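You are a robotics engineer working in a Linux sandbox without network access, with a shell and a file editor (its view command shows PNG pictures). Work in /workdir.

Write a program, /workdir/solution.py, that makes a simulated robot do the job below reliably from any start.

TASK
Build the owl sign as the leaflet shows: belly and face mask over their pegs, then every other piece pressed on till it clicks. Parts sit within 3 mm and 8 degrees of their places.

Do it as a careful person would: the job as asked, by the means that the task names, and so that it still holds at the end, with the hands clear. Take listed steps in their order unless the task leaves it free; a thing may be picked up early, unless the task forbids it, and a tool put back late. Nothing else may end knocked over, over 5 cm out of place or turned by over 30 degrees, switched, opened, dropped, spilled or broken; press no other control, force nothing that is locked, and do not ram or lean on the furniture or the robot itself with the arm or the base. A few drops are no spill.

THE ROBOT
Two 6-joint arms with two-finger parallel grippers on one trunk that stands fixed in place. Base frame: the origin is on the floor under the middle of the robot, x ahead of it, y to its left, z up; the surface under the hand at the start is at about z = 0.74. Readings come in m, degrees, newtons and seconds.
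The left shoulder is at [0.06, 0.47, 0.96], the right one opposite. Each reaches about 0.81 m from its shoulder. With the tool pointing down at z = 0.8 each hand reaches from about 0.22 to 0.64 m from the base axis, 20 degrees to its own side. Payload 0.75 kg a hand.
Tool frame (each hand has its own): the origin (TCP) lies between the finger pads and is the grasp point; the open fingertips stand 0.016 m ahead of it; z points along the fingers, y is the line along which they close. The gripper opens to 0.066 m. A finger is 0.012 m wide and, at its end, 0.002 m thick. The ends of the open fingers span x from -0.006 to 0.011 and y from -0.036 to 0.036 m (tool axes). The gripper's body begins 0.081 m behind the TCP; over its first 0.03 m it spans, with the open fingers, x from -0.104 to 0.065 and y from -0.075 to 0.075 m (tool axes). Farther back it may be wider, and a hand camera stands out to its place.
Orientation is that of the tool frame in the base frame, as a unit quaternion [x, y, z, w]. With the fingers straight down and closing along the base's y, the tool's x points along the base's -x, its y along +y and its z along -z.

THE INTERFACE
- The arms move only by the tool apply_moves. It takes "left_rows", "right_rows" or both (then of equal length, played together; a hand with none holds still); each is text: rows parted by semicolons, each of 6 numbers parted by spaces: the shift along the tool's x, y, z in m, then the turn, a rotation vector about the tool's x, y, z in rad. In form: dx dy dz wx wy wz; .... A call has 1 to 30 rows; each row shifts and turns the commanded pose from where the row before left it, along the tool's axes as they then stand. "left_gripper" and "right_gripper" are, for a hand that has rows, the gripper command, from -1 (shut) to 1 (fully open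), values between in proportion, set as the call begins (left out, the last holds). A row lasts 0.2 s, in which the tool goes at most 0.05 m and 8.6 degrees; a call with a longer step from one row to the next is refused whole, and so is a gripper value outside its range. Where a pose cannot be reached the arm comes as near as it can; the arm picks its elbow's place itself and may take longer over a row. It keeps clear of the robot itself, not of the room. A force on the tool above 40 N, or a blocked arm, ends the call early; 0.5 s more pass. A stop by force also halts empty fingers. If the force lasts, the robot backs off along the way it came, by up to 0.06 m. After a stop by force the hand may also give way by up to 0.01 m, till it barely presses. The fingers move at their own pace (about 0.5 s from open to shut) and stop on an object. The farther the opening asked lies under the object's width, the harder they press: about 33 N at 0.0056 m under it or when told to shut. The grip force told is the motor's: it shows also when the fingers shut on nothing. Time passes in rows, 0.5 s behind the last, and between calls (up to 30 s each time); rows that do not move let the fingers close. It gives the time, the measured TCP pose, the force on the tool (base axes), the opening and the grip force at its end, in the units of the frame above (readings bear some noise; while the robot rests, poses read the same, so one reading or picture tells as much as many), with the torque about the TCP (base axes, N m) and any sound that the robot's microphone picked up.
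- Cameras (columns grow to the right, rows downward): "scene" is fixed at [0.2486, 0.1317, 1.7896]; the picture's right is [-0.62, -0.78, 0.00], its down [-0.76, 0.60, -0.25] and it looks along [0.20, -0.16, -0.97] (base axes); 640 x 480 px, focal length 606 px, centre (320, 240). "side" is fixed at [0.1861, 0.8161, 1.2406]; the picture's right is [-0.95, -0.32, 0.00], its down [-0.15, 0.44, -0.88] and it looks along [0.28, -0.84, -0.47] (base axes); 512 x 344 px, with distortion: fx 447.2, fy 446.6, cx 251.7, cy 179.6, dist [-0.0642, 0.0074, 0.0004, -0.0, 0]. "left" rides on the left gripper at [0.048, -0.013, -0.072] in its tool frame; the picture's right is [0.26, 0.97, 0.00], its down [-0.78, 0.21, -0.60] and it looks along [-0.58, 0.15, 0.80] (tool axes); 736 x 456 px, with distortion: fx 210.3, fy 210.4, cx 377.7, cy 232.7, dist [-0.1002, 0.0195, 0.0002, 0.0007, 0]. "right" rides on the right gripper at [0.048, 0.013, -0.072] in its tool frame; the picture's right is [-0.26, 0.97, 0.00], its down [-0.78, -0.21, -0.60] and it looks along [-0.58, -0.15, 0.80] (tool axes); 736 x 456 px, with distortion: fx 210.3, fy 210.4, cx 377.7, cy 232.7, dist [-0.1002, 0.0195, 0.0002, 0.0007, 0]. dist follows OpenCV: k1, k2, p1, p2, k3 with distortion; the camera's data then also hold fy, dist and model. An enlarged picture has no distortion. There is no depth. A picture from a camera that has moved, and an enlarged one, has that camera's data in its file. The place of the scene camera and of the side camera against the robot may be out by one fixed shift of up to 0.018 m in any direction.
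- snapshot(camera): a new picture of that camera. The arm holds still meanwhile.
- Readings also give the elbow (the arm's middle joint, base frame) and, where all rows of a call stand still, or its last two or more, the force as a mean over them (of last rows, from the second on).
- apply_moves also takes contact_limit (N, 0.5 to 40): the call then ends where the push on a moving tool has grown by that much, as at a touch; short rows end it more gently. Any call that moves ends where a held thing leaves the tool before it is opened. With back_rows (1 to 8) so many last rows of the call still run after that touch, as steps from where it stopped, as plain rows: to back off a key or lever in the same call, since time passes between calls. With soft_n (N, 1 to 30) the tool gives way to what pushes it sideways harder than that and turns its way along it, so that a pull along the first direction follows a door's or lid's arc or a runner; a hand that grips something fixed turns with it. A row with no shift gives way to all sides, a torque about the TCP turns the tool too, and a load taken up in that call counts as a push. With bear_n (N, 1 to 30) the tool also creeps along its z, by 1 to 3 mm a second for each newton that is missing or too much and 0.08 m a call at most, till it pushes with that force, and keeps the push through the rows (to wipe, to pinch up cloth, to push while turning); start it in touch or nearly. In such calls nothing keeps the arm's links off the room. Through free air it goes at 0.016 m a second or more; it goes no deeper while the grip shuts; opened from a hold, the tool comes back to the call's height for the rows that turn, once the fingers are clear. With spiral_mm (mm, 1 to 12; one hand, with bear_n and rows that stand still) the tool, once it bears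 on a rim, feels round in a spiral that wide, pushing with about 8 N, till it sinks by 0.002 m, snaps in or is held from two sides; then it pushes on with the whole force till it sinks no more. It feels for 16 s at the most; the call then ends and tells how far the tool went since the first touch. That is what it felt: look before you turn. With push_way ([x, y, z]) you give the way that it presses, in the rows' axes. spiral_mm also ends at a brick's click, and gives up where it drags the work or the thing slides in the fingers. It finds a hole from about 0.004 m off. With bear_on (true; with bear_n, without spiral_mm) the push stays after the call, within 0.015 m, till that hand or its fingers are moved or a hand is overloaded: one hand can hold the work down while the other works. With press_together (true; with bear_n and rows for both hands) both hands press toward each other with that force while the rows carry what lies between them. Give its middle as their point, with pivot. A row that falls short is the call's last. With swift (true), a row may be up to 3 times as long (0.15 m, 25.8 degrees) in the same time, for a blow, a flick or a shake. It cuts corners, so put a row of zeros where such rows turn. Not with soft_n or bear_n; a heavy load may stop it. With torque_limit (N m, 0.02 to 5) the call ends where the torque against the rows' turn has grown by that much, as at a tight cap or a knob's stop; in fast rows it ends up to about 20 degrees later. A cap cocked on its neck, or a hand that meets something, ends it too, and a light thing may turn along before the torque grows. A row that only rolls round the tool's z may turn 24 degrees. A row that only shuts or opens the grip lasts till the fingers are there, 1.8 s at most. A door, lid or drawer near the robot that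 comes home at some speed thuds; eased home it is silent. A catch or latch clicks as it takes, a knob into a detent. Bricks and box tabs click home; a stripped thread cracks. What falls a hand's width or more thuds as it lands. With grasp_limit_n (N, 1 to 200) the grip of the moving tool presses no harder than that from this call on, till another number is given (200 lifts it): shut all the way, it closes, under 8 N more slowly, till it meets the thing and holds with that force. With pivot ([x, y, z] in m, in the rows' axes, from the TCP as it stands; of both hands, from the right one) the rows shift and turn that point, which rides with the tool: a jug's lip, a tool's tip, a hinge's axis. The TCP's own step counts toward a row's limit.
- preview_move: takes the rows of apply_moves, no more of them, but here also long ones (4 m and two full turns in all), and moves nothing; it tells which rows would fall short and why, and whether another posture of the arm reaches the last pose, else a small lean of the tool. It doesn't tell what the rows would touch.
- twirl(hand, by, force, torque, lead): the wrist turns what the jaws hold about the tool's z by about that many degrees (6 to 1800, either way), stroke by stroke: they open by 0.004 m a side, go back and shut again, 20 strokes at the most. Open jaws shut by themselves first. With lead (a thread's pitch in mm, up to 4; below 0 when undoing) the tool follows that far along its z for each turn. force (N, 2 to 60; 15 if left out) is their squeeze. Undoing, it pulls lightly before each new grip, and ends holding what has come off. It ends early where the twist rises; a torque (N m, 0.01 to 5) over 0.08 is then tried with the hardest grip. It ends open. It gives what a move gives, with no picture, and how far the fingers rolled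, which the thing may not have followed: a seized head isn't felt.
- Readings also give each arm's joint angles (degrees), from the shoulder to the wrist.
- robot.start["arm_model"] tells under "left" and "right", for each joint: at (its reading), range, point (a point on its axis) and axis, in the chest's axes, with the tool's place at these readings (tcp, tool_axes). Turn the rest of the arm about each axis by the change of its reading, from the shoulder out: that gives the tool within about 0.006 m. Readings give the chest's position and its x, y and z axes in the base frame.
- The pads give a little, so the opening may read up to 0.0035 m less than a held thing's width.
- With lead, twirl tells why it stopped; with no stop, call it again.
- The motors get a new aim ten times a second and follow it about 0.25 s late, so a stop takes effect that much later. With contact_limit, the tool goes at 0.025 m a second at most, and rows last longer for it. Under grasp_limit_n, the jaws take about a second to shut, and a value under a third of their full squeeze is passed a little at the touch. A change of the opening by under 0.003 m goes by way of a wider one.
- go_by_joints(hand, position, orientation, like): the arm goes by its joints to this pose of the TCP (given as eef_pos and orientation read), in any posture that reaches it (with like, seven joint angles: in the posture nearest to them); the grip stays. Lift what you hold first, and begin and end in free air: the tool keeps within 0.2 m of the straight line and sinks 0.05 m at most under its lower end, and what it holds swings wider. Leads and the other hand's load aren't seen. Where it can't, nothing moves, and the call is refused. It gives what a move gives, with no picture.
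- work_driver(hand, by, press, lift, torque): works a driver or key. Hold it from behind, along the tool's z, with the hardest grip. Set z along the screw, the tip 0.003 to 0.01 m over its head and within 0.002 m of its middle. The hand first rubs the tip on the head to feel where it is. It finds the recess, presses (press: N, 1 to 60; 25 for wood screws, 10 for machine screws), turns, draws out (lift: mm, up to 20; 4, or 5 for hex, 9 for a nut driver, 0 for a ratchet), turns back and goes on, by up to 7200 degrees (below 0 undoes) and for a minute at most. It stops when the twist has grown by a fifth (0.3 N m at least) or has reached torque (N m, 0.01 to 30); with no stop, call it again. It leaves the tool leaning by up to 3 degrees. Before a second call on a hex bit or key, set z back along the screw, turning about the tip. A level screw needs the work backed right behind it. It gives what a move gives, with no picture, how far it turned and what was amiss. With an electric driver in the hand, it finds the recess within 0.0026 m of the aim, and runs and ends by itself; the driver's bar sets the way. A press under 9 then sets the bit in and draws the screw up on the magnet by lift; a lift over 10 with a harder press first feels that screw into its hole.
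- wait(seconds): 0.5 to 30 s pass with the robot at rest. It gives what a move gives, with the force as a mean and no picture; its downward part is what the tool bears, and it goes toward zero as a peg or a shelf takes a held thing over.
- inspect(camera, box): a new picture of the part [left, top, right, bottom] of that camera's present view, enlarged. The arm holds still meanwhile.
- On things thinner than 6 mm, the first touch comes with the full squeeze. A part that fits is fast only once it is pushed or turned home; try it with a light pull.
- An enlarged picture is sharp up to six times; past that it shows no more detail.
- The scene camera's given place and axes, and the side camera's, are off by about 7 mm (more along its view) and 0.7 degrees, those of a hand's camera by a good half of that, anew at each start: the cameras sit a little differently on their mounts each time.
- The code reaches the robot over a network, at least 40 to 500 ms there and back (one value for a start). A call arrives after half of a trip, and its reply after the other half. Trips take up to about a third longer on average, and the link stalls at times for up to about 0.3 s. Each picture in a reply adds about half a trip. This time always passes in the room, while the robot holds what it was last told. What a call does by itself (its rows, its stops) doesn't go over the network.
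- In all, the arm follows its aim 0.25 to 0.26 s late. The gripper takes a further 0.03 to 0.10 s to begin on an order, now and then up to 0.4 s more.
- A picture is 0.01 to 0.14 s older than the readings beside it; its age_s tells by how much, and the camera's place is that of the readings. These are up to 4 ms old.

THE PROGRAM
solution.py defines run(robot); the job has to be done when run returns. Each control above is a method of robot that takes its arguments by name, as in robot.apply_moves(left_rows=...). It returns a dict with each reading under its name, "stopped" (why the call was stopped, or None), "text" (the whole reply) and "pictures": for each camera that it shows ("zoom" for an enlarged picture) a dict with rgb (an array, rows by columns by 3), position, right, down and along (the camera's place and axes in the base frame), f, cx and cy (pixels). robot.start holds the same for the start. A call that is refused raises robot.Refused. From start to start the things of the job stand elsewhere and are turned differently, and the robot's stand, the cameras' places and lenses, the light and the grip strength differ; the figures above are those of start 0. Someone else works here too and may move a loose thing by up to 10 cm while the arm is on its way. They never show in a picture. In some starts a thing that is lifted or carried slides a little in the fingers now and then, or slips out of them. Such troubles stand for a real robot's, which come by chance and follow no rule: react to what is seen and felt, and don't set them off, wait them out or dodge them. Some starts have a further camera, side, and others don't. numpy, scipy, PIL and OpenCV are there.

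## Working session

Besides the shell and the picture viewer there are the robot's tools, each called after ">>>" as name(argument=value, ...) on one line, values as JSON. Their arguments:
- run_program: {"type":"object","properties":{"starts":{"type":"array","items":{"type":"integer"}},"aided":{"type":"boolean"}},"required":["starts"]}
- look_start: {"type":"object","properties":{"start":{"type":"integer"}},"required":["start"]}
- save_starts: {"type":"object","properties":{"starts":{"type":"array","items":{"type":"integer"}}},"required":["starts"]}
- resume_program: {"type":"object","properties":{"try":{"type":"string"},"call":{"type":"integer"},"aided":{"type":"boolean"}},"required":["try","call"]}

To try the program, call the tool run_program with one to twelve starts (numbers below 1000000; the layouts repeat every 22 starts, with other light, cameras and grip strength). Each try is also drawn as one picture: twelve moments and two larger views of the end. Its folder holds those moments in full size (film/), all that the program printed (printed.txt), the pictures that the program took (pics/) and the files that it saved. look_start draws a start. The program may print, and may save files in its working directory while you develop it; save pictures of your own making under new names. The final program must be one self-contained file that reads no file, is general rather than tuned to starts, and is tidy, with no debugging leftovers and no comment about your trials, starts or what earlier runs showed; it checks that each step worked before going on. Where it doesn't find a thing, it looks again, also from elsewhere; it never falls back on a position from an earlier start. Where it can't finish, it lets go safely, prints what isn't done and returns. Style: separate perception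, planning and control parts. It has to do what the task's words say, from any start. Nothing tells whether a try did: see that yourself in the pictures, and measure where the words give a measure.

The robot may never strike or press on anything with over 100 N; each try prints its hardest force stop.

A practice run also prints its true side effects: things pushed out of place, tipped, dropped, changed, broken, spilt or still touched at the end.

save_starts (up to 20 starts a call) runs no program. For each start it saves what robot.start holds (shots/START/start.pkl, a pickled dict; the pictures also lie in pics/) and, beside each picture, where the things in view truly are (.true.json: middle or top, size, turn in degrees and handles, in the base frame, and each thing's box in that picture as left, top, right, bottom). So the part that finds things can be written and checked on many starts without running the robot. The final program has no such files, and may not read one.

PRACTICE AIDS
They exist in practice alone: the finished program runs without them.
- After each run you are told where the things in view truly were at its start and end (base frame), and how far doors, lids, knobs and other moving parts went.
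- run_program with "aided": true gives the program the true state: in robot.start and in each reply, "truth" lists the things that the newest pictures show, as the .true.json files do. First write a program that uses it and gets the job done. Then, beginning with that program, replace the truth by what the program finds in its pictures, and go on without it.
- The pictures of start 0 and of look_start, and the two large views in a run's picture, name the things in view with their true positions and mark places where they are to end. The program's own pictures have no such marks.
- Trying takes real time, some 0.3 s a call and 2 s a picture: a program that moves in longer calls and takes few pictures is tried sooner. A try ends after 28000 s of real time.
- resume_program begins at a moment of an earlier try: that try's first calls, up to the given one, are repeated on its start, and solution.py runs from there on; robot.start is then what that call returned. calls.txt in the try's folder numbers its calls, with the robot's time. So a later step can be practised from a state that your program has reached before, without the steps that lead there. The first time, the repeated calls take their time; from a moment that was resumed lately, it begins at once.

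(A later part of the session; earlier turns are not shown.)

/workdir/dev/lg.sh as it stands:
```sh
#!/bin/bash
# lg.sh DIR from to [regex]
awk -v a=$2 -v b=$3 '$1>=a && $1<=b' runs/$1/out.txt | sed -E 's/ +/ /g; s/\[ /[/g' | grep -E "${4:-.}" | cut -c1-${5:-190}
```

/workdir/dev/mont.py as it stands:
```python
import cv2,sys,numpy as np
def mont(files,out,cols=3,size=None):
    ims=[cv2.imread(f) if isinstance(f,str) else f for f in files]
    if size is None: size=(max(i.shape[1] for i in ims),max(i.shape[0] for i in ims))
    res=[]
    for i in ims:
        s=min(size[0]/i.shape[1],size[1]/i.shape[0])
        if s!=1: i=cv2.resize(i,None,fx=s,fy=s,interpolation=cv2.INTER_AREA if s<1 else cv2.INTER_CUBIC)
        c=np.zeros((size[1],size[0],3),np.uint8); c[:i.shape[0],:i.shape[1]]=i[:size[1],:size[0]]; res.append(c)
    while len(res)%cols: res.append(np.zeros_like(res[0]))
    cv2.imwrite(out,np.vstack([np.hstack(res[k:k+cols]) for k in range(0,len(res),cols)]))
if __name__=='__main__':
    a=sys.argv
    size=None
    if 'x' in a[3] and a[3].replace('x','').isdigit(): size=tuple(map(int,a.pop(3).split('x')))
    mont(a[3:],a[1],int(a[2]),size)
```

```bash
cd /workdir && dev/lg.sh 039_start1103 83 185 'pick|nudge|close|load|SETB|piece|survey|find|patch|open|TEXT|travel' 230 | head -50
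```

```text
 84 176.8 mv l park<overview<survey p [250.9 531.9 1021.8] err [0.9 1.9 1.8 -1.4 -1.1 -0.5] F [2.2 -0.1 1. ] w 65.8
 90 176.8 plaque overview<survey<locate sup 0.92 n 814 e 0.28 moved [0.3 0. -0.9 0.1 -0.1 0. ] 0.2s
 90 176.8 survey plaque [516. -32. 759.] -89.5 left wing [451.2 359.6 759.2] t14; right wing [313. -208.1 752.5] t7; moon [691.3 218.3 750.2] t1; eye [411.7 -304.9 759.4] t2; face mask [453.4 209.3 759.3] t0; eye [339.4 -282.6 759
 90 176.8 pick face mask cost 9.0 left q [-31. 37. 94. -6. 53. 125.] tip [29. -0. -8.] lean -0 w 53.0 0.4s
 92 195.3 mv l travel<size_up<prepare p [419.6 211.5 803.8] err [-1.8 4.5 -8.3 0.5 1.2 0.1] F [-2.4 1.2 0.3] w 65.8
 93 195.3 piece face mask see_piece<size_up<prepare merit 0.95 moved [1.2 0.7 -0.8 -0.3 0.5 -0.4] at [454.5 207.3 758.6] tilt 0.3 0.2s
 93 195.3 pick face mask cost 9.0 left q [-31. 37. 93. -7. 53. 126.] tip [29. -0. -8.] lean 0 w 53.0 0.5s
 101 208.0 close l moved [-0.3 0.2 -0.7 -0. 0. -0. ] F [0.4 0.1 5.5] w 51.8
 103 210.3 load face mask sup 0.89 n 298 e 0.15 moved [-0. 0.2 -0.2 0.4 -0.4 0. ] tilt 0.3 tip [29.3 -0.1 -7.4] 2.9s
 105 223.2 mv l travel<lay_down<fetch p [301.7 49.5 777.2] err [2.2 2.3 -1.4 0.5 -0.2 0.1] F [-1.9 2.9 0.9] w 51.8
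 110 230.1 open l moved [0.2 1.7 -1.7 0.5 0.1 0.1] F [-0.3 0.2 2.5] w 62.2
 112 233.8 pick face mask cost 4.8 right q [59. 53. 73. 45. 47. 89.] tip [-31.2 1.2 -5.1] lean -35 w 53.0 0.5s
 113 240.4 mv l park<travel<size_up p [248.6 527.3 1019.9] err [-1.4 -2.7 -0.1 -1. -1.2 0.3] F [2.1 0.6 1.5] w 66.1
 115 250.2 mv r travel<size_up<prepare p [246.7 64.1 793.3] err [-4.7 -4.8 -8.4 -1.2 0.8 0.3] F [-2. -2.1 1. ] w 65.7
 116 250.2 piece face mask see_piece<size_up<prepare merit -0.10 moved [-1.7 3.3 3.6 1.5 -0.3 5.1] at [270.1 65.5 754. ] tilt 1.2 0.9s
 117 250.2 find see_piece<size_up<prepare
 117 250.2 === SETBACK face mask the face mask is not where it was
 119 254.1 open r moved [0.3 -0.1 0.1 -0. 0. -0. ] F [-0.7 -2.3 -0.2] w 65.7
 121 262.6 mv r park<overview<survey p [248.7 -530.2 1016. ] err [-1.3 -0.2 -4. 1.6 -0.8 -0.2] F [2.4 -0.9 0.6] w 65.7
 127 262.6 plaque overview<survey<locate sup 0.92 n 813 e 0.28 moved [0.1 -0.1 -0.3 -0.1 0. -0. ] 0.2s
 127 262.6 survey plaque [516. -32. 759.] -89.5 left wing [451.2 359.6 759.3] t14; right wing [313. -208.1 752.4] t7; moon [691.3 218.3 750.2] t1; eye [411.6 -304.9 759.4] t2; eye [339.4 -282.7 759. ] t29; beak [289.5 -28.8 755. ]
 127 262.6 patches [[217.9 47.1 756. ]
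 129 280.4 mv l travel<search<locate p [296.2 51. 816.2] err [-8.7 3.9 -5.8 0.9 1.1 -0.6] F [-1.8 2.1 1.4] w 66.1
 130 280.4 find note_pieces<search<locate
 131 286.5 mv l travel<search<locate p [221. 133.1 822.6] err [3.1 -1. 0.6 -0.6 -0.4 -0.2] F [1.6 -2.9 -1. ] w 66.1
 132 286.5 find note_pieces<search<locate
 133 288.9 TEXT ["left hand out of reach, approached as far as the arm can: row 6 (row 6: the arm would meet the robot's body; short by 0.006 m and 4.0 degrees)"] None
 133 288.9 mv l travel<search<locate p [212.6 122.6 822.3] err [81.7 75.5 0.3 0.3 -0.5 -74.1] F [1.7 3.6 1.2] w 65.5
 135 298.2 mv l travel<search<locate p [211.8 -42.2 819.7] err [-6.1 -2.3 -2.3 -0. 0.2 -0.5] F [-1.7 3.7 0.6] w 65.7
 136 298.2 find note_pieces<search<locate
 138 308.2 mv l park<travel<search p [247.6 528.3 1021.1] err [-2.4 -1.7 1.1 -0.7 -0.6 0.2] F [2.5 0.6 0.8] w 65.7
 140 321.8 mv r travel<search<locate p [679.4 -270.3 804.9] err [-3.6 -1.2 -13.4 -0.3 1.3 0.1] F [-6. -1.9 0.2] w 65.7
 141 321.8 find note_pieces<search<locate
 143 335.6 mv r travel<search<locate p [601.2 -187.9 818. ] err [-0.3 -0.8 -2. -0.2 0.2 -0.2] F [-6.1 -2.9 0.6] w 65.7
 144 335.6 find note_pieces<search<locate
 145 341.7 mv r travel<search<locate p [517.8 -269.7 824. ] err [1.1 -0.5 2. 0. -0.4 0.2] F [2.6 1.7 -1.9] w 65.7
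 146 341.7 find note_pieces<search<locate
 147 348.1 mv r travel<search<locate p [602.2 -355.4 821.6] err [-1.5 0.7 -0.4 0.2 0. -0. ] F [-4.7 -0.7 0.2] w 65.7
 148 348.1 find note_pieces<search<locate
 149 353.7 mv r park<travel<search p [249.7 -530.1 1023.1] err [-0.3 -0.1 3.1 0.2 -1. 0. ] F [2.2 -0.6 0.8] w 65.7
 151 363.2 mv l travel<search<locate p [765.8 312.9 800.3] err [-5.4 -1.6 -18.3 -0.1 1.8 0.1] F [-5.7 0.3 1.6] w 65.7
 152 363.2 find note_pieces<search<locate
 153 367.1 mv l travel<search<locate p [690.9 407.4 825.6] err [2.6 2.6 3.9 0.3 -0.7 0.1] F [-1.7 0.3 -0.1] w 65.7
 154 367.1 find note_pieces<search<locate
 155 372.1 mv l travel<search<locate p [597.9 312.9 819. ] err [-4.8 1. -3.2 -0.1 0.6 -0.5] F [-5.9 1.2 -0.2] w 65.7
 156 372.1 find note_pieces<search<locate
 157 379.2 mv l travel<search<locate p [684.7 230.6 816.4] err [1.8 0.5 -1. 0.3 0.1 0.1] F [-6.1 0.8 0.5] w 65.7
 158 379.2 find note_pieces<search<locate
 160 388.4 mv l park<travel<search p [247.5 529.1 1020.8] err [-2.5 -0.9 0.8 -0.3 -1.7 0.4] F [1.9 0.7 1.1] w 65.7
 163 403.7 mv r travel<search<locate p [505.8 -38.8 871.9] err [-2. -2.1 -11.4 -0.9 1.1 -0.1] F [-3.4 -3.5 -0.6] w 65.7
```

```bash
cd /workdir && dev/lg.sh 039_start1106 479 556 'pick|nudge|close|load|SETB|piece|survey|find|patch|open|TEXT|travel|lower' 230 | head -50
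```

```text
 479 905.4 mv r park<overview<survey p [248.7 -529.5 1019.7] err [-1.3 0.5 -0.3 0.7 -2.2 -0.1] F [1.3 -0.2 0.4] w 65.6
 488 905.4 plaque overview<survey<locate sup 0.92 n 1077 e 0.25 moved [0.7 0.2 -0.1 0.2 0.2 0.1] 0.3s
 488 905.4 survey plaque [483.5 -45.7 759. ] -90.1 branch [493.1 -396.7 754.3] t37;
 488 905.4 pick branch cost 2.6 right q [-9. 39. 102. 37. 63. -36.] tip [-30.9 3.7 -5.6] lean -9 w 20.0 0.7s
 489 915.6 mv r travel<size_up<prepare p [459.2 -399.3 802.1] err [-6.3 0.4 -7.5 0.3 1.6 -0.4] F [-2.2 -0.7 0.5] w 65.6
 490 915.6 piece branch see_piece<size_up<prepare merit 0.80 moved [-0.7 -0.6 -0.2 0.1 -1.4 0. ] at [489.8 -397.8 753.9] tilt 37.6 1.6s
 490 915.6 pick branch cost 4.2 right q [-9. 42. 95. 37. 65. -35.] tip [-0.9 4.9 -4.1] lean -8 w 20.0 0.5s
 491 920.4 mv r travel<size_up<prepare p [495.2 -400.6 810.5] err [0.6 0.2 -0.2 -0. -0.1 -0. ] F [-2.7 0.2 -0.4] w 65.6
 492 920.4 piece branch see_piece<size_up<prepare merit 0.82 moved [0. -0.1 -0.3 -0.3 0. 0. ] at [489.8 -397.9 753.6] tilt 37.3 1.3s
 492 920.4 pick branch cost 4.1 right q [-9. 42. 95. 37. 65. -34.] tip [-0.9 4.8 -4.1] lean -8 w 20.0 0.6s
 495 927.6 cr r lower<take err [0.6 -0.3 1.2 -0.2 0.1 0. ] F [-3. -0.8 1.4] w 29.6
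 496 928.7 cr r lower<take err [0.6 -0.5 0.3 -0.3 0.1 0. ] F [-1.9 0.9 1. ] w 29.6
 496 928.7 lower take left 0.3
 497 930.2 cr r lower<take err [0.2 -1.1 -1. -0.2 0.2 0.1] F [-2.3 0.7 1.3] w 29.6
 497 930.2 lower take left -1.0
 499 934.5 close r moved [1. -3.5 1.8 0.3 0.4 -0.7] F [-4.5 -2.7 11.8] w 11.4
 501 936.8 load branch sup 0.41 n 69 e 0.19 moved [0.2 2.8 1.1 -3.4 -1. -0.7] tilt 33.5 tip [0.3 -1.1 0.1] 2.6s
 501 936.8 === SETBACK branch the branch sits oddly in the hand
 504 945.0 mv r travel<lay_down<recover p [497.7 -405.4 788.5] err [1.8 0.1 2.3 -0.2 -0.3 -0. ] F [-1. -0.3 0.9] w 9.1
 506 948.4 cr r lower<lay_down err [0.5 -1.2 7. 0.2 -0.1 -0.3] F [-4.4 -2.8 6.9] w 9.1
 507 949.8 cr r lower<lay_down err [0.9 -2.6 5.6 0.5 -0.3 -0.2] F [-7.6 -2.6 14.2] w 9.1
 508 951.3 cr r lower<lay_down err [1.2 -3.2 4.3 0.3 -0.4 -0.2] F [-8.1 -4.8 18.7] w 9.7
 509 952.6 cr r lower<lay_down err [2.1 -4.8 1.2 0.1 -0.4 -0.4] F [-5.9 -5.9 19.2] w 10.2
 510 953.8 cr r lower<lay_down err [2.8 -5.5 -0.4 -0.2 -0.6 -0.5] F [-4.5 -8.4 18.1] w 10.2
 510 953.8 lower lay_down left -0.4
 511 955.2 open r moved [-2. 5.6 -6.4 -0.4 0.7 0.2] F [0.5 -4.1 7.6] w 19.8
 514 960.6 open r moved [-0.2 0. 0.2 0. -0. -0. ] F [2.9 0.3 -1.7] w 25.1
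 516 967.8 mv r park<overview<survey p [249.8 -530.4 1021.6] err [-0.2 -0.4 1.6 0.3 -1.9 -0.1] F [0.6 -1.5 1.3] w 65.5
 525 967.8 plaque overview<survey<locate sup 0.93 n 1086 e 0.26 moved [0.1 0.3 -0.3 0.2 0.2 -0. ] 0.4s
 525 967.8 survey plaque [483.5 -45.5 759. ] -90.1
 525 967.8 patches [[494.3 -396.5 756. ]]
 527 980.6 mv r travel<search<locate p [576. -396.5 811.9] err [-5.5 -0.8 -10.1 -0.2 1.4 0.3] F [-3.4 -0.2 0.3] w 65.5
 528 980.6 find note_pieces<search<locate
 530 994.8 mv r travel<search<locate p [496.8 -310.2 822.1] err [2.4 -0.6 0.1 0. -0.3 0. ] F [3.4 -0.2 -0.9] w 65.5
 531 994.8 find note_pieces<search<locate
 532 1001.4 mv r travel<search<locate p [407.7 -395.2 824.9] err [0.4 1.3 2.9 0. -0.3 -0.3] F [3. 1.2 -2.5] w 65.5
 533 1001.4 find note_pieces<search<locate
 534 1008.2 mv r travel<search<locate p [490.9 -482.2 817. ] err [-3.5 1.3 -5. 0.1 0.6 0.1] F [-3.2 0.1 0.7] w 65.5
 535 1008.2 find note_pieces<search<locate
 537 1021.8 mv r travel<search<locate p [481.8 -52.6 881.4] err [-0.3 -1.6 -3.8 -1. 0. 0.2] F [-2.8 -2.7 -0.3] w 65.5
 538 1021.8 find note_pieces<search<locate
 540 1032.2 mv r park<travel<search p [250.3 -530.2 1018.8] err [0.3 -0.2 -1.2 0.6 -1.7 -0.3] F [1.7 -0.2 1. ] w 65.5
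 541 1038.8 mv l travel<search<locate p [302.1 125.9 877.5] err [-0.9 5.9 -8.5 0.9 1.3 0. ] F [-1.2 3.2 -0.4] w 65.7
 542 1038.8 find note_pieces<search<locate
 543 1044.7 mv l travel<search<locate p [551.7 299.3 884.6] err [-1.3 -0.7 -1.4 -0.3 0.4 0.2] F [-3. 1.4 -1.1] w 65.7
 544 1044.7 find note_pieces<search<locate
 545 1049.9 mv l travel<search<locate p [324.3 397.9 889.2] err [1.3 -2.1 3.2 -0.5 -1.3 -0.2] F [2.3 -1.2 -0.1] w 65.7
 546 1049.9 find note_pieces<search<locate
 547 1053.7 mv l park<travel<search p [248.8 528.7 1018.1] err [-1.2 -1.3 -1.9 -0.1 -0.1 -0.2] F [-0.3 0. -1.4] w 65.7
 548 1060.3 mv r travel<search<locate p [298.1 -122.4 882. ] err [-4.9 -2.4 -4. -0.5 1.2 0.5] F [-1. -2.2 0.3] w 65.5
```

```bash
cd /workdir && ls runs/039_start1106 | tail -32 | head -20; ls runs/039_start1103 | sed -n 20,45p; python3 dev/mont.py view/a.jpg 2 736x456 runs/039_start1106/o0488_scene.jpg runs/039_start1106/o0492_piece.jpg runs/039_start1106/o0501_load.jpg runs/039_start1106/o0528_find.jpg;  python3 dev/mont.py view/b.jpg 2 736x456 runs/039_start1103/o0116_piece.jpg runs/039_start1103/o0117_find.jpg runs/039_start1103/o0127_scene.jpg runs/039_start1103/o0130_find.jpg; sed -n 120,140p dev/debug.py
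```

```text
o0708_find.jpg
o0710_find.jpg
o0713_find.jpg
o0715_find.jpg
o0717_find.jpg
o0730_scene.jpg
o0733_find.jpg
o0736_find.jpg
o0738_find.jpg
o0740_find.jpg
o0743_find.jpg
o0747_find.jpg
o0749_find.jpg
o0751_find.jpg
o0754_find.jpg
o0756_find.jpg
o0758_find.jpg
o0771_scene.jpg
o0774_find.jpg
o0777_find.jpg
o0069_load.jpg
o0070_plaque.jpg
o0081_plaque.jpg
o0082_piece.jpg
o0090_scene.jpg
o0093_piece.jpg
o0103_load.jpg
o0116_piece.jpg
o0117_find.jpg
o0127_scene.jpg
o0130_find.jpg
o0132_find.jpg
o0136_find.jpg
o0141_find.jpg
o0144_find.jpg
o0146_find.jpg
o0148_find.jpg
o0152_find.jpg
o0154_find.jpg
o0156_find.jpg
o0158_find.jpg
o0164_find.jpg
o0169_find.jpg
o0172_find.jpg
o0175_find.jpg
o0178_find.jpg
    if 'survey' not in callers(n=4):
        L('find', callers(), *[f'{k.name} {m:.2f} {apply(p, k.middle) * 1e3} t{np.degrees(tilt_of(p)):.0f} n{p[:3, 2]}' for m, k, p in r])
        overlay('find ' + kinds[0].name, view, [r[0][1].model] if r else [], r[0][2] if r else np.eye(4), z=z)
    return r
_run = run
def run(robot):
    try: _run(Spy(robot))
    except BaseException:
        import traceback; L(traceback.format_exc()); print('CRASH', traceback.format_exc()[-200:])
    finally:
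        L('TRUTH', *[f"{t['name']} {np.array(t['centre'])*1e3} y{t['yaw']} t{t['tilt']};" for t in NOW['truth'] or []])
        pickle.dump(DUMP, open('dump.pkl', 'wb'))
```

View /workdir/view/a.jpg

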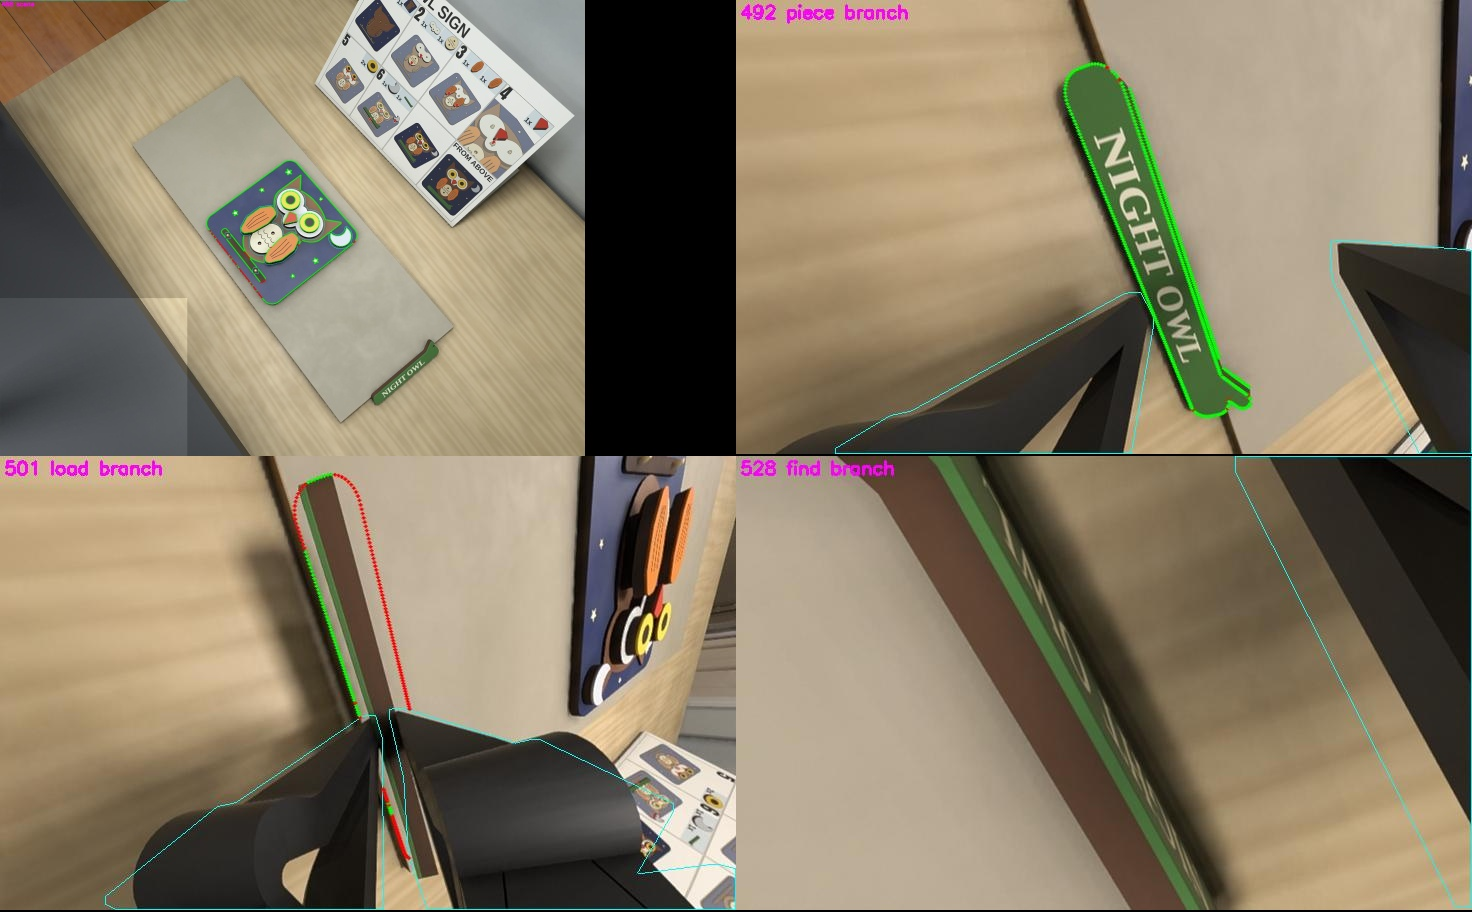

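View /workdir/view/b.jpg

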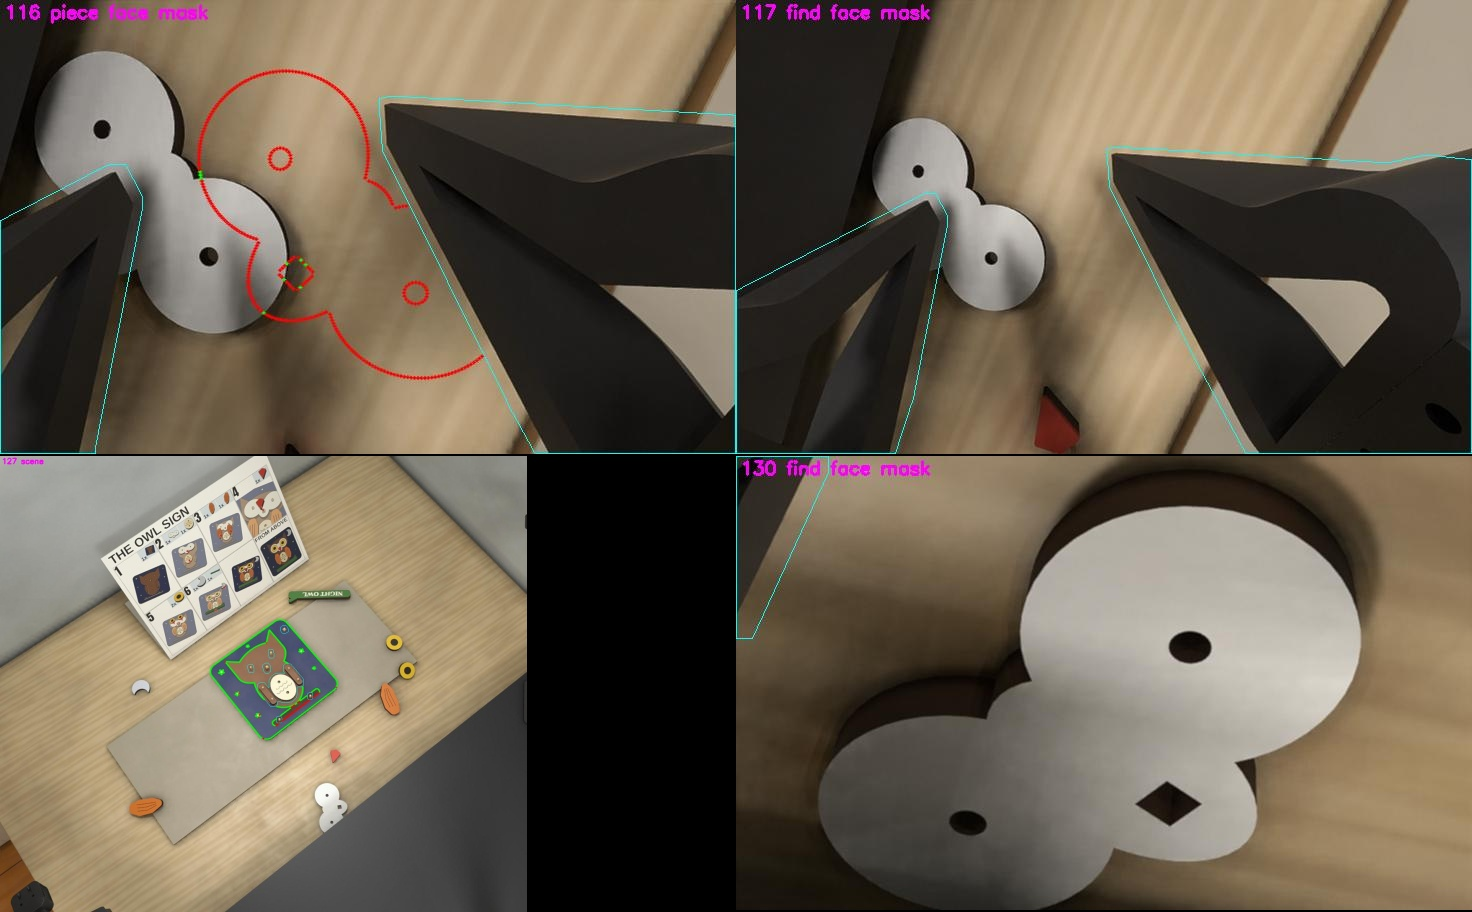

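```bash
cd /workdir && dev/lg.sh 039_start1105 343 606 'pick|nudge|close|load|SETB|piece|find|patch|TEXT|lower |offset|DONE|STEP|press' 190 | grep -v 'cr . lower' | cut -c1-170 | head -120
```

```text
 350 721.7 pick eye cost 1.8 right q [10. 53. 72. 43. 70. 54.] tip [2.2 -0.6 -4.8] lean -40 w 37.0 0.4s
 352 732.5 piece eye see_piece<size_up<prepare merit 0.97 moved [0.4 -0.3 -0.3 0.1 0.7 0. ] at [519.2 -249. 758.8] tilt 0.3 0.1s
 352 732.5 pick eye cost 1.8 right q [10. 54. 72. 43. 71. 55.] tip [2.2 -0.6 -4.8] lean -40 w 37.0 0.5s
 358 741.6 lower take left 0.1
 360 744.2 lower take left -1.1
 362 748.5 close r moved [2.2 -0.4 0.1 -0.2 -0.4 -0.2] F [-2.5 -0.2 1.5] w 35.8
 364 750.8 load eye sup 1.00 n 144 e 0.13 moved [-0.2 -0.2 0. -0.3 -0.5 0.2] tilt 0.3 tip [1.5 -1. -6.3] 0.1s
 366 756.9 load eye sup 1.00 n 143 e 0.11 moved [-0.1 -0.1 0. -0.1 0.2 -0.1] tilt 1.1 tip [1.6 -1.1 -6.4] 0.1s
 376 769.5 lower put_on left -0.0
 377 770.9 cr r press<put_on err [511.6 43.2 787. ] F [-4. -4.4 4. ] w 35.8
 378 772.2 cr r press<put_on err [511.7 43.6 786.9] F [-4.3 -3.7 4.8] w 35.8
 379 773.5 cr r press<put_on err [511.7 43.7 785.8] F [-8.9 -8.8 8.7] w 35.8
 380 774.9 cr r press<put_on err [512.2 44.4 785.8] F [-5.7 -7.2 9.3] w 35.8
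 381 776.2 cr r press<put_on err [513.1 45.2 785.7] F [-7.6 -7.5 10.1] w 35.8
 382 777.6 cr r press<put_on err [513.7 45.8 785.5] F [-8. -8. 13.9] w 35.8
 383 778.9 cr r press<put_on err [513.9 46. 785.4] F [-8.1 -10.6 15.3] w 35.8
 384 780.3 cr r press<put_on err [514.8 47. 785.3] F [-9.6 -11.3 18.2] w 35.8
 389 788.9 TEXT ['stopped in row 5 (right hand): the arm was blocked (hand on something outside); the commanded pose is now the measured one'] stopped in row 5 (right han
 389 788.9 === SETBACK eye the right arm did not get through: stopped in row 5 (right hand): the arm was blocked (hand on something outside); the commanded pose is now th
 394 797.3 TEXT ['stopped in row 3 (right hand): the arm was blocked; the commanded pose is now the measured one'] stopped in row 3 (right hand): the arm was blocked; the
 397 801.3 lower recover left 79.7
 398 803.9 TEXT ['heard: pop'] None
 402 811.5 === STEP eye
 410 821.8 offset eye [0.2 1.4] [-0. -0.2 0.6 -2.4 2.2 148.8]
 413 838.5 plaque see_plaque<offset<seat sup 0.98 n 680 e 0.24 moved [-0.6 -0.2 -0. -0. -0. 0. ] 0.2s
 414 838.5 piece eye see_piece<offset<seat merit 0.97 moved [-0.3 -0.2 -0.7 1. -2.2 0. ] at [503.6 43.1 781.9] tilt 0.3 0.1s
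 414 838.5 offset eye [0.2 -0.1] [0.1 0.1 -0.2 -0.3 -0.2 148.8]
 415 841.7 mv l travel<press_on<seat p [501.1 48.4 821.1] err [1. -0.8 -0.4 0.1 0. 0.3] F [-1.3 2.3 1.4] w 0.0
 416 843.2 mv l approach<press_on<seat p [500.8 47.7 810. ] err [0.6 -1.5 1.4 -0.3 -0.2 -0.2] F [-0.2 0.4 0.5] w 0.0
 417 844.7 cr l approach<press_on err [499.6 48.5 802.8] F [-2.8 2.6 1. ] w 0.0
 418 846.1 cr l press<press_on err [499.9 48.7 802.3] F [-0.5 0.7 0.9] w 0.0
 419 847.4 cr l press<press_on err [499.9 49. 798.5] F [-0.4 0. 1.6] w 0.0
 420 848.8 cr l press<press_on err [500.6 48.8 797.5] F [-2.3 1.9 4.1] w 0.0
 421 850.1 cr l press<press_on err [501.8 47.8 797.4] F [-1.4 1.1 4.5] w 0.0
 422 851.5 cr l press<press_on err [502.2 47.5 797.2] F [-3. 1.8 9. ] w 0.0
 423 852.8 cr l press<press_on err [502.2 47.3 797.3] F [-3.9 3.7 11. ] w 0.0
 424 854.2 cr l press<press_on err [503. 46.5 796.8] F [-5.5 4.6 13.4] w 0.0
 425 855.5 cr l press<press_on err [503.4 46.3 796.6] F [-8.3 7.1 18.8] w 0.0
 426 856.9 cr l press<press_on err [504.3 45.8 796.7] F [-7.5 7.5 18.7] w 0.0
 427 858.2 cr l press<press_on err [505.2 45.1 796.6] F [-8.7 8.4 19.3] w 0.0
 428 859.6 cr l press<press_on err [505.6 44.7 796.5] F [-8.8 7.7 22. ] w 0.0
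 429 861.0 cr l press<press_on err [505.3 44.4 796.4] F [-9.9 9.2 22. ] w 0.0
 430 862.3 cr l press<press_on err [507.4 42.3 796.5] F [-6.5 6.1 23. ] w 0.0
 432 866.2 mv l rise<press_on<seat p [508.2 45. 838.2] err [0.5 1.8 -5.8 0.6 0.4 0.1] F [-0.3 1.5 -1.6] w 0.0
 434 868.0 plaque see_plaque<offset<seat sup 0.98 n 678 e 0.23 moved [1.7 -1.5 0.3 -0. -0. -0.1] 0.2s
 435 868.0 piece eye see_piece<offset<seat merit 0.96 moved [1.5 -1.5 0.1 0.3 0.1 -0. ] at [505.2 41.7 782. ] tilt 0.0 0.1s
 435 868.0 offset eye [0.1 -0.3] [0.1 0. -0.3 0.1 0.1 148.9]
 435 868.0 === DONE eye
 445 892.1 mv l travel<press_on<secure p [496.8 48.7 809.2] err [-5.2 0.5 -12.5 0.5 1.2 -0.5] F [-3.9 4.2 0.6] w 0.0
 446 893.8 mv l approach<press_on<secure p [503.4 47.9 809.3] err [1.3 -0.3 0.6 -0. -0.2 0.1] F [1.6 -1.1 0.8] w 0.0
 447 895.2 cr l approach<press_on err [503.7 48.3 808.4] F [0.5 -1.1 1.2] w 0.0
 448 896.5 cr l approach<press_on err [501.3 49.4 801.3] F [-2.3 1.8 0.6] w 0.0
 449 897.7 cr l approach<press_on err [501.2 49.4 800.9] F [-3. 2.9 0.9] w 0.0
 450 898.9 cr l approach<press_on err [502.7 47.5 800.2] F [1. -0.8 0.4] w 0.0
 451 900.2 cr l press<press_on err [502.9 47.2 799.9] F [0.4 -0.7 0.9] w 0.0
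 452 901.5 cr l press<press_on err [502.9 47.4 797.7] F [-3.7 3. 2.3] w 0.0
 453 902.9 cr l press<press_on err [503.5 46.5 797.8] F [-0.6 1.6 2.6] w 0.0
 454 904.3 cr l press<press_on err [503.6 46.6 797.5] F [-4.7 5. 7.9] w 0.0
 455 905.6 cr l press<press_on err [504.7 45.9 797.3] F [-1.1 2.3 7.6] w 0.0
 456 907.0 cr l press<press_on err [505.6 45. 797.1] F [-4.1 2.2 9.8] w 0.0
 457 908.3 cr l press<press_on err [505.8 44.8 796.9] F [-6.5 5.8 15.3] w 0.0
 458 909.7 cr l press<press_on err [506.9 43.1 796.8] F [-5.3 4.2 14.1] w 0.0
 459 911.0 cr l press<press_on err [507.1 42.9 796.6] F [-5.3 3.4 17.2] w 0.0
 460 912.4 cr l press<press_on err [507.7 42.2 796.6] F [-7.4 6.5 19.4] w 0.0
 461 913.8 cr l press<press_on err [508.4 41.4 796.5] F [-8.7 9.1 21.3] w 0.0
 462 915.1 cr l press<press_on err [508.9 40.9 796.6] F [-8.6 8.7 22.7] w 0.0
 464 919.1 mv l rise<press_on<secure p [506.6 42.5 836.3] err [-1.4 0.8 -6.4 0.5 0.5 -0.3] F [0.2 -0.8 -1.2] w 0.0
 466 923.0 mv l travel<press_on<secure p [504.7 106.4 826.3] err [2. 2.5 3.6 -0.3 -0.3 0.5] F [2. -2.9 -0.3] w 0.2
 467 924.8 mv l approach<press_on<secure p [502.9 101.3 813.9] err [0.2 -2.6 4.2 -0.4 -0.5 -0.2] F [-1.1 0.4 0.6] w 0.2
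 468 926.4 cr l approach<press_on err [501.6 102.5 805.2] F [-2.4 2.1 0.5] w 0.2
 469 927.7 cr l approach<press_on err [503. 104. 803.] F [-2.7 2.6 0.7] w 0.2
 470 929.1 cr l press<press_on err [502.5 104.8 798.5] F [-2.8 2.6 0.9] w 0.2
 471 930.4 cr l press<press_on err [502.6 104.9 797.8] F [-4.7 4.2 2.6] w 0.2
 472 931.8 cr l press<press_on err [504. 103.7 797.9] F [-2.8 2.1 4.3] w 0.2
 473 933.2 cr l press<press_on err [505.3 102.7 797.4] F [-4.7 3.4 7.1] w 0.2
 474 934.5 cr l press<press_on err [505.9 102.4 797.3] F [-5.4 4.5 10.3] w 0.2
 475 935.9 cr l press<press_on err [506. 102.2 796.9] F [-6.7 5.8 13.7] w 0.2
 476 937.2 cr l press<press_on err [506.9 101.8 797.2] F [-7.9 7.2 16.1] w 0.2
 477 938.6 cr l press<press_on err [507.2 101.5 797.1] F [-9. 7. 18.8] w 0.2
 478 940.1 cr l press<press_on err [509. 100. 797.] F [-10.7 7.9 21.2] w 0.2
 479 941.5 cr l press<press_on err [509.3 99.7 796.9] F [-10.3 6.7 22.4] w 0.2
 481 945.4 mv l rise<press_on<secure p [510. 98.5 836.7] err [-1.1 0.4 -7.7 0.2 0.6 -0.2] F [2. -0.7 -2. ] w 0.2
 485 963.0 mv l travel<press_on<secure p [482.6 70.5 830.9] err [3.7 -1.5 8.2 -0.5 -0.7 0.3] F [1.3 -1.7 0.6] w 0.0
 486 964.7 mv l approach<press_on<secure p [478. 72.4 808.5] err [-0.9 0.4 -1.2 -0. -0. -0.1] F [-0.1 -0.9 1.7] w 0.0
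 487 965.9 cr l approach<press_on err [476.9 73. 803. ] F [-4.1 2.6 0.9] w 0.0
 488 967.0 cr l approach<press_on err [477. 73.3 801.6] F [-3.9 3.9 0.7] w 0.0
 489 968.2 cr l approach<press_on err [478.3 72.4 801.9] F [-2.5 3.8 1.3] w 0.0
 490 969.5 cr l press<press_on err [478.4 72. 799.2] F [-2.6 3.8 0.6] w 0.0
 491 970.9 cr l press<press_on err [479.5 71.3 797.4] F [-1.9 2.9 1.3] w 0.0
 492 972.2 cr l press<press_on err [479.8 71.1 797.3] F [-3.3 3.5 3.8] w 0.0
 493 973.6 TEXT ['heard: snap'] None
 493 973.6 cr l press<press_on err [481.3 69.7 797.4] F [-2.3 2.2 5.3] w 0.0
 494 975.0 cr l press<press_on err [481.6 69.4 797.1] F [-3.9 3.6 10. ] w 0.0
 495 976.3 cr l press<press_on err [482.2 68.9 796.9] F [-5.2 4.5 11.3] w 0.0
 496 977.7 cr l press<press_on err [482.5 68.7 796.7] F [-8. 7.5 16.3] w 0.0
 497 979.0 cr l press<press_on err [483.9 67.4 796.8] F [-6.6 5.4 19.1] w 0.0
 498 980.4 cr l press<press_on err [484.3 67.1 796.7] F [-7.6 5.9 21.5] w 0.0
 499 981.7 cr l press<press_on err [484.7 66.7 796.7] F [-9.3 8.4 23.3] w 0.0
 501 985.6 mv l rise<press_on<secure p [484.1 66.1 835.9] err [-1.5 0.6 -7.3 0.4 0.8 -0.1] F [1.7 -2. -1.4] w 0.0
 503 989.8 mv l travel<press_on<secure p [441. 33.7 826.7] err [1.4 -2.1 4.1 -0.4 -0.6 0.3] F [3.1 -2.9 -1.9] w 0.0
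 504 991.6 mv l approach<press_on<secure p [441.1 36.9 812.9] err [1.4 1.1 3.2 -0. -0.1 -0.3] F [-1.2 1.2 1. ] w 0.0
 505 993.2 cr l approach<press_on err [440.9 36.1 806.3] F [-0.1 -0.4 0.6] w 0.0
 506 994.6 cr l press<press_on err [441.4 35.1 805. ] F [0.3 -0.5 0.7] w 0.0
 507 996.0 cr l press<press_on err [441. 34.9 801.6] F [0.1 -1.3 1.5] w 0.0
 508 997.3 cr l press<press_on err [440.7 35.2 797.5] F [0.2 1. 2.8] w 0.0
 509 998.7 cr l press<press_on err [440.7 35.2 797.3] F [-2.1 2.4 5.4] w 0.0
 510 1000.1 cr l press<press_on err [440.9 35.2 797.1] F [-5.8 5.6 10.6] w 0.0
 511 1001.5 cr l press<press_on err [441.2 34.8 797.1] F [-3.4 5.4 12. ] w 0.0
 512 1002.8 cr l press<press_on err [441.6 34.4 797.1] F [-5.6 6.8 16.5] w 0.0
 513 1004.2 cr l press<press_on err [442.8 33.3 796.9] F [-5.5 6.7 18. ] w 0.0
 514 1005.5 cr l press<press_on err [443.2 32.6 796.8] F [-6.1 7.8 20.7] w 0.0
 515 1006.9 cr l press<press_on err [443.5 32.3 796.6] F [-6.4 7.4 25. ] w 0.0
 517 1010.8 mv l rise<press_on<secure p [442.1 33.4 834. ] err [-1.1 0.9 -8.5 0.6 0.7 -0.1] F [0.2 0.3 -2.2] w 0.0
 519 1014.8 mv l travel<press_on<secure p [420.4 33.2 826.6] err [1.1 -2.4 3.9 -0.6 -0.2 0.1] F [4.5 -4.1 -0.9] w 0.1
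 520 1016.5 mv l approach<press_on<secure p [420. 35. 814.3] err [0.8 -0.6 4.6 -0.4 -0.5 -0. ] F [0.6 -0.4 1.8] w 0.1
 521 1018.1 cr l approach<press_on err [418. 37.4 803.7] F [-2.2 2.3 -0.2] w 0.1
 522 1019.3 cr l approach<press_on err [417.7 38.1 800.5] F [-3.3 3.8 0.7] w 0.1
 523 1020.7 cr l approach<press_on err [418.9 36. 801.6] F [-1.6 3.2 0. ] w 0.1
 524 1022.0 cr l press<press_on err [419.3 35.5 799.6] F [-1.9 3.4 0.4] w 0.1
 525 1023.4 cr l press<press_on err [419.4 34.9 797.4] F [-3.3 3.4 0.6] w 0.1
```

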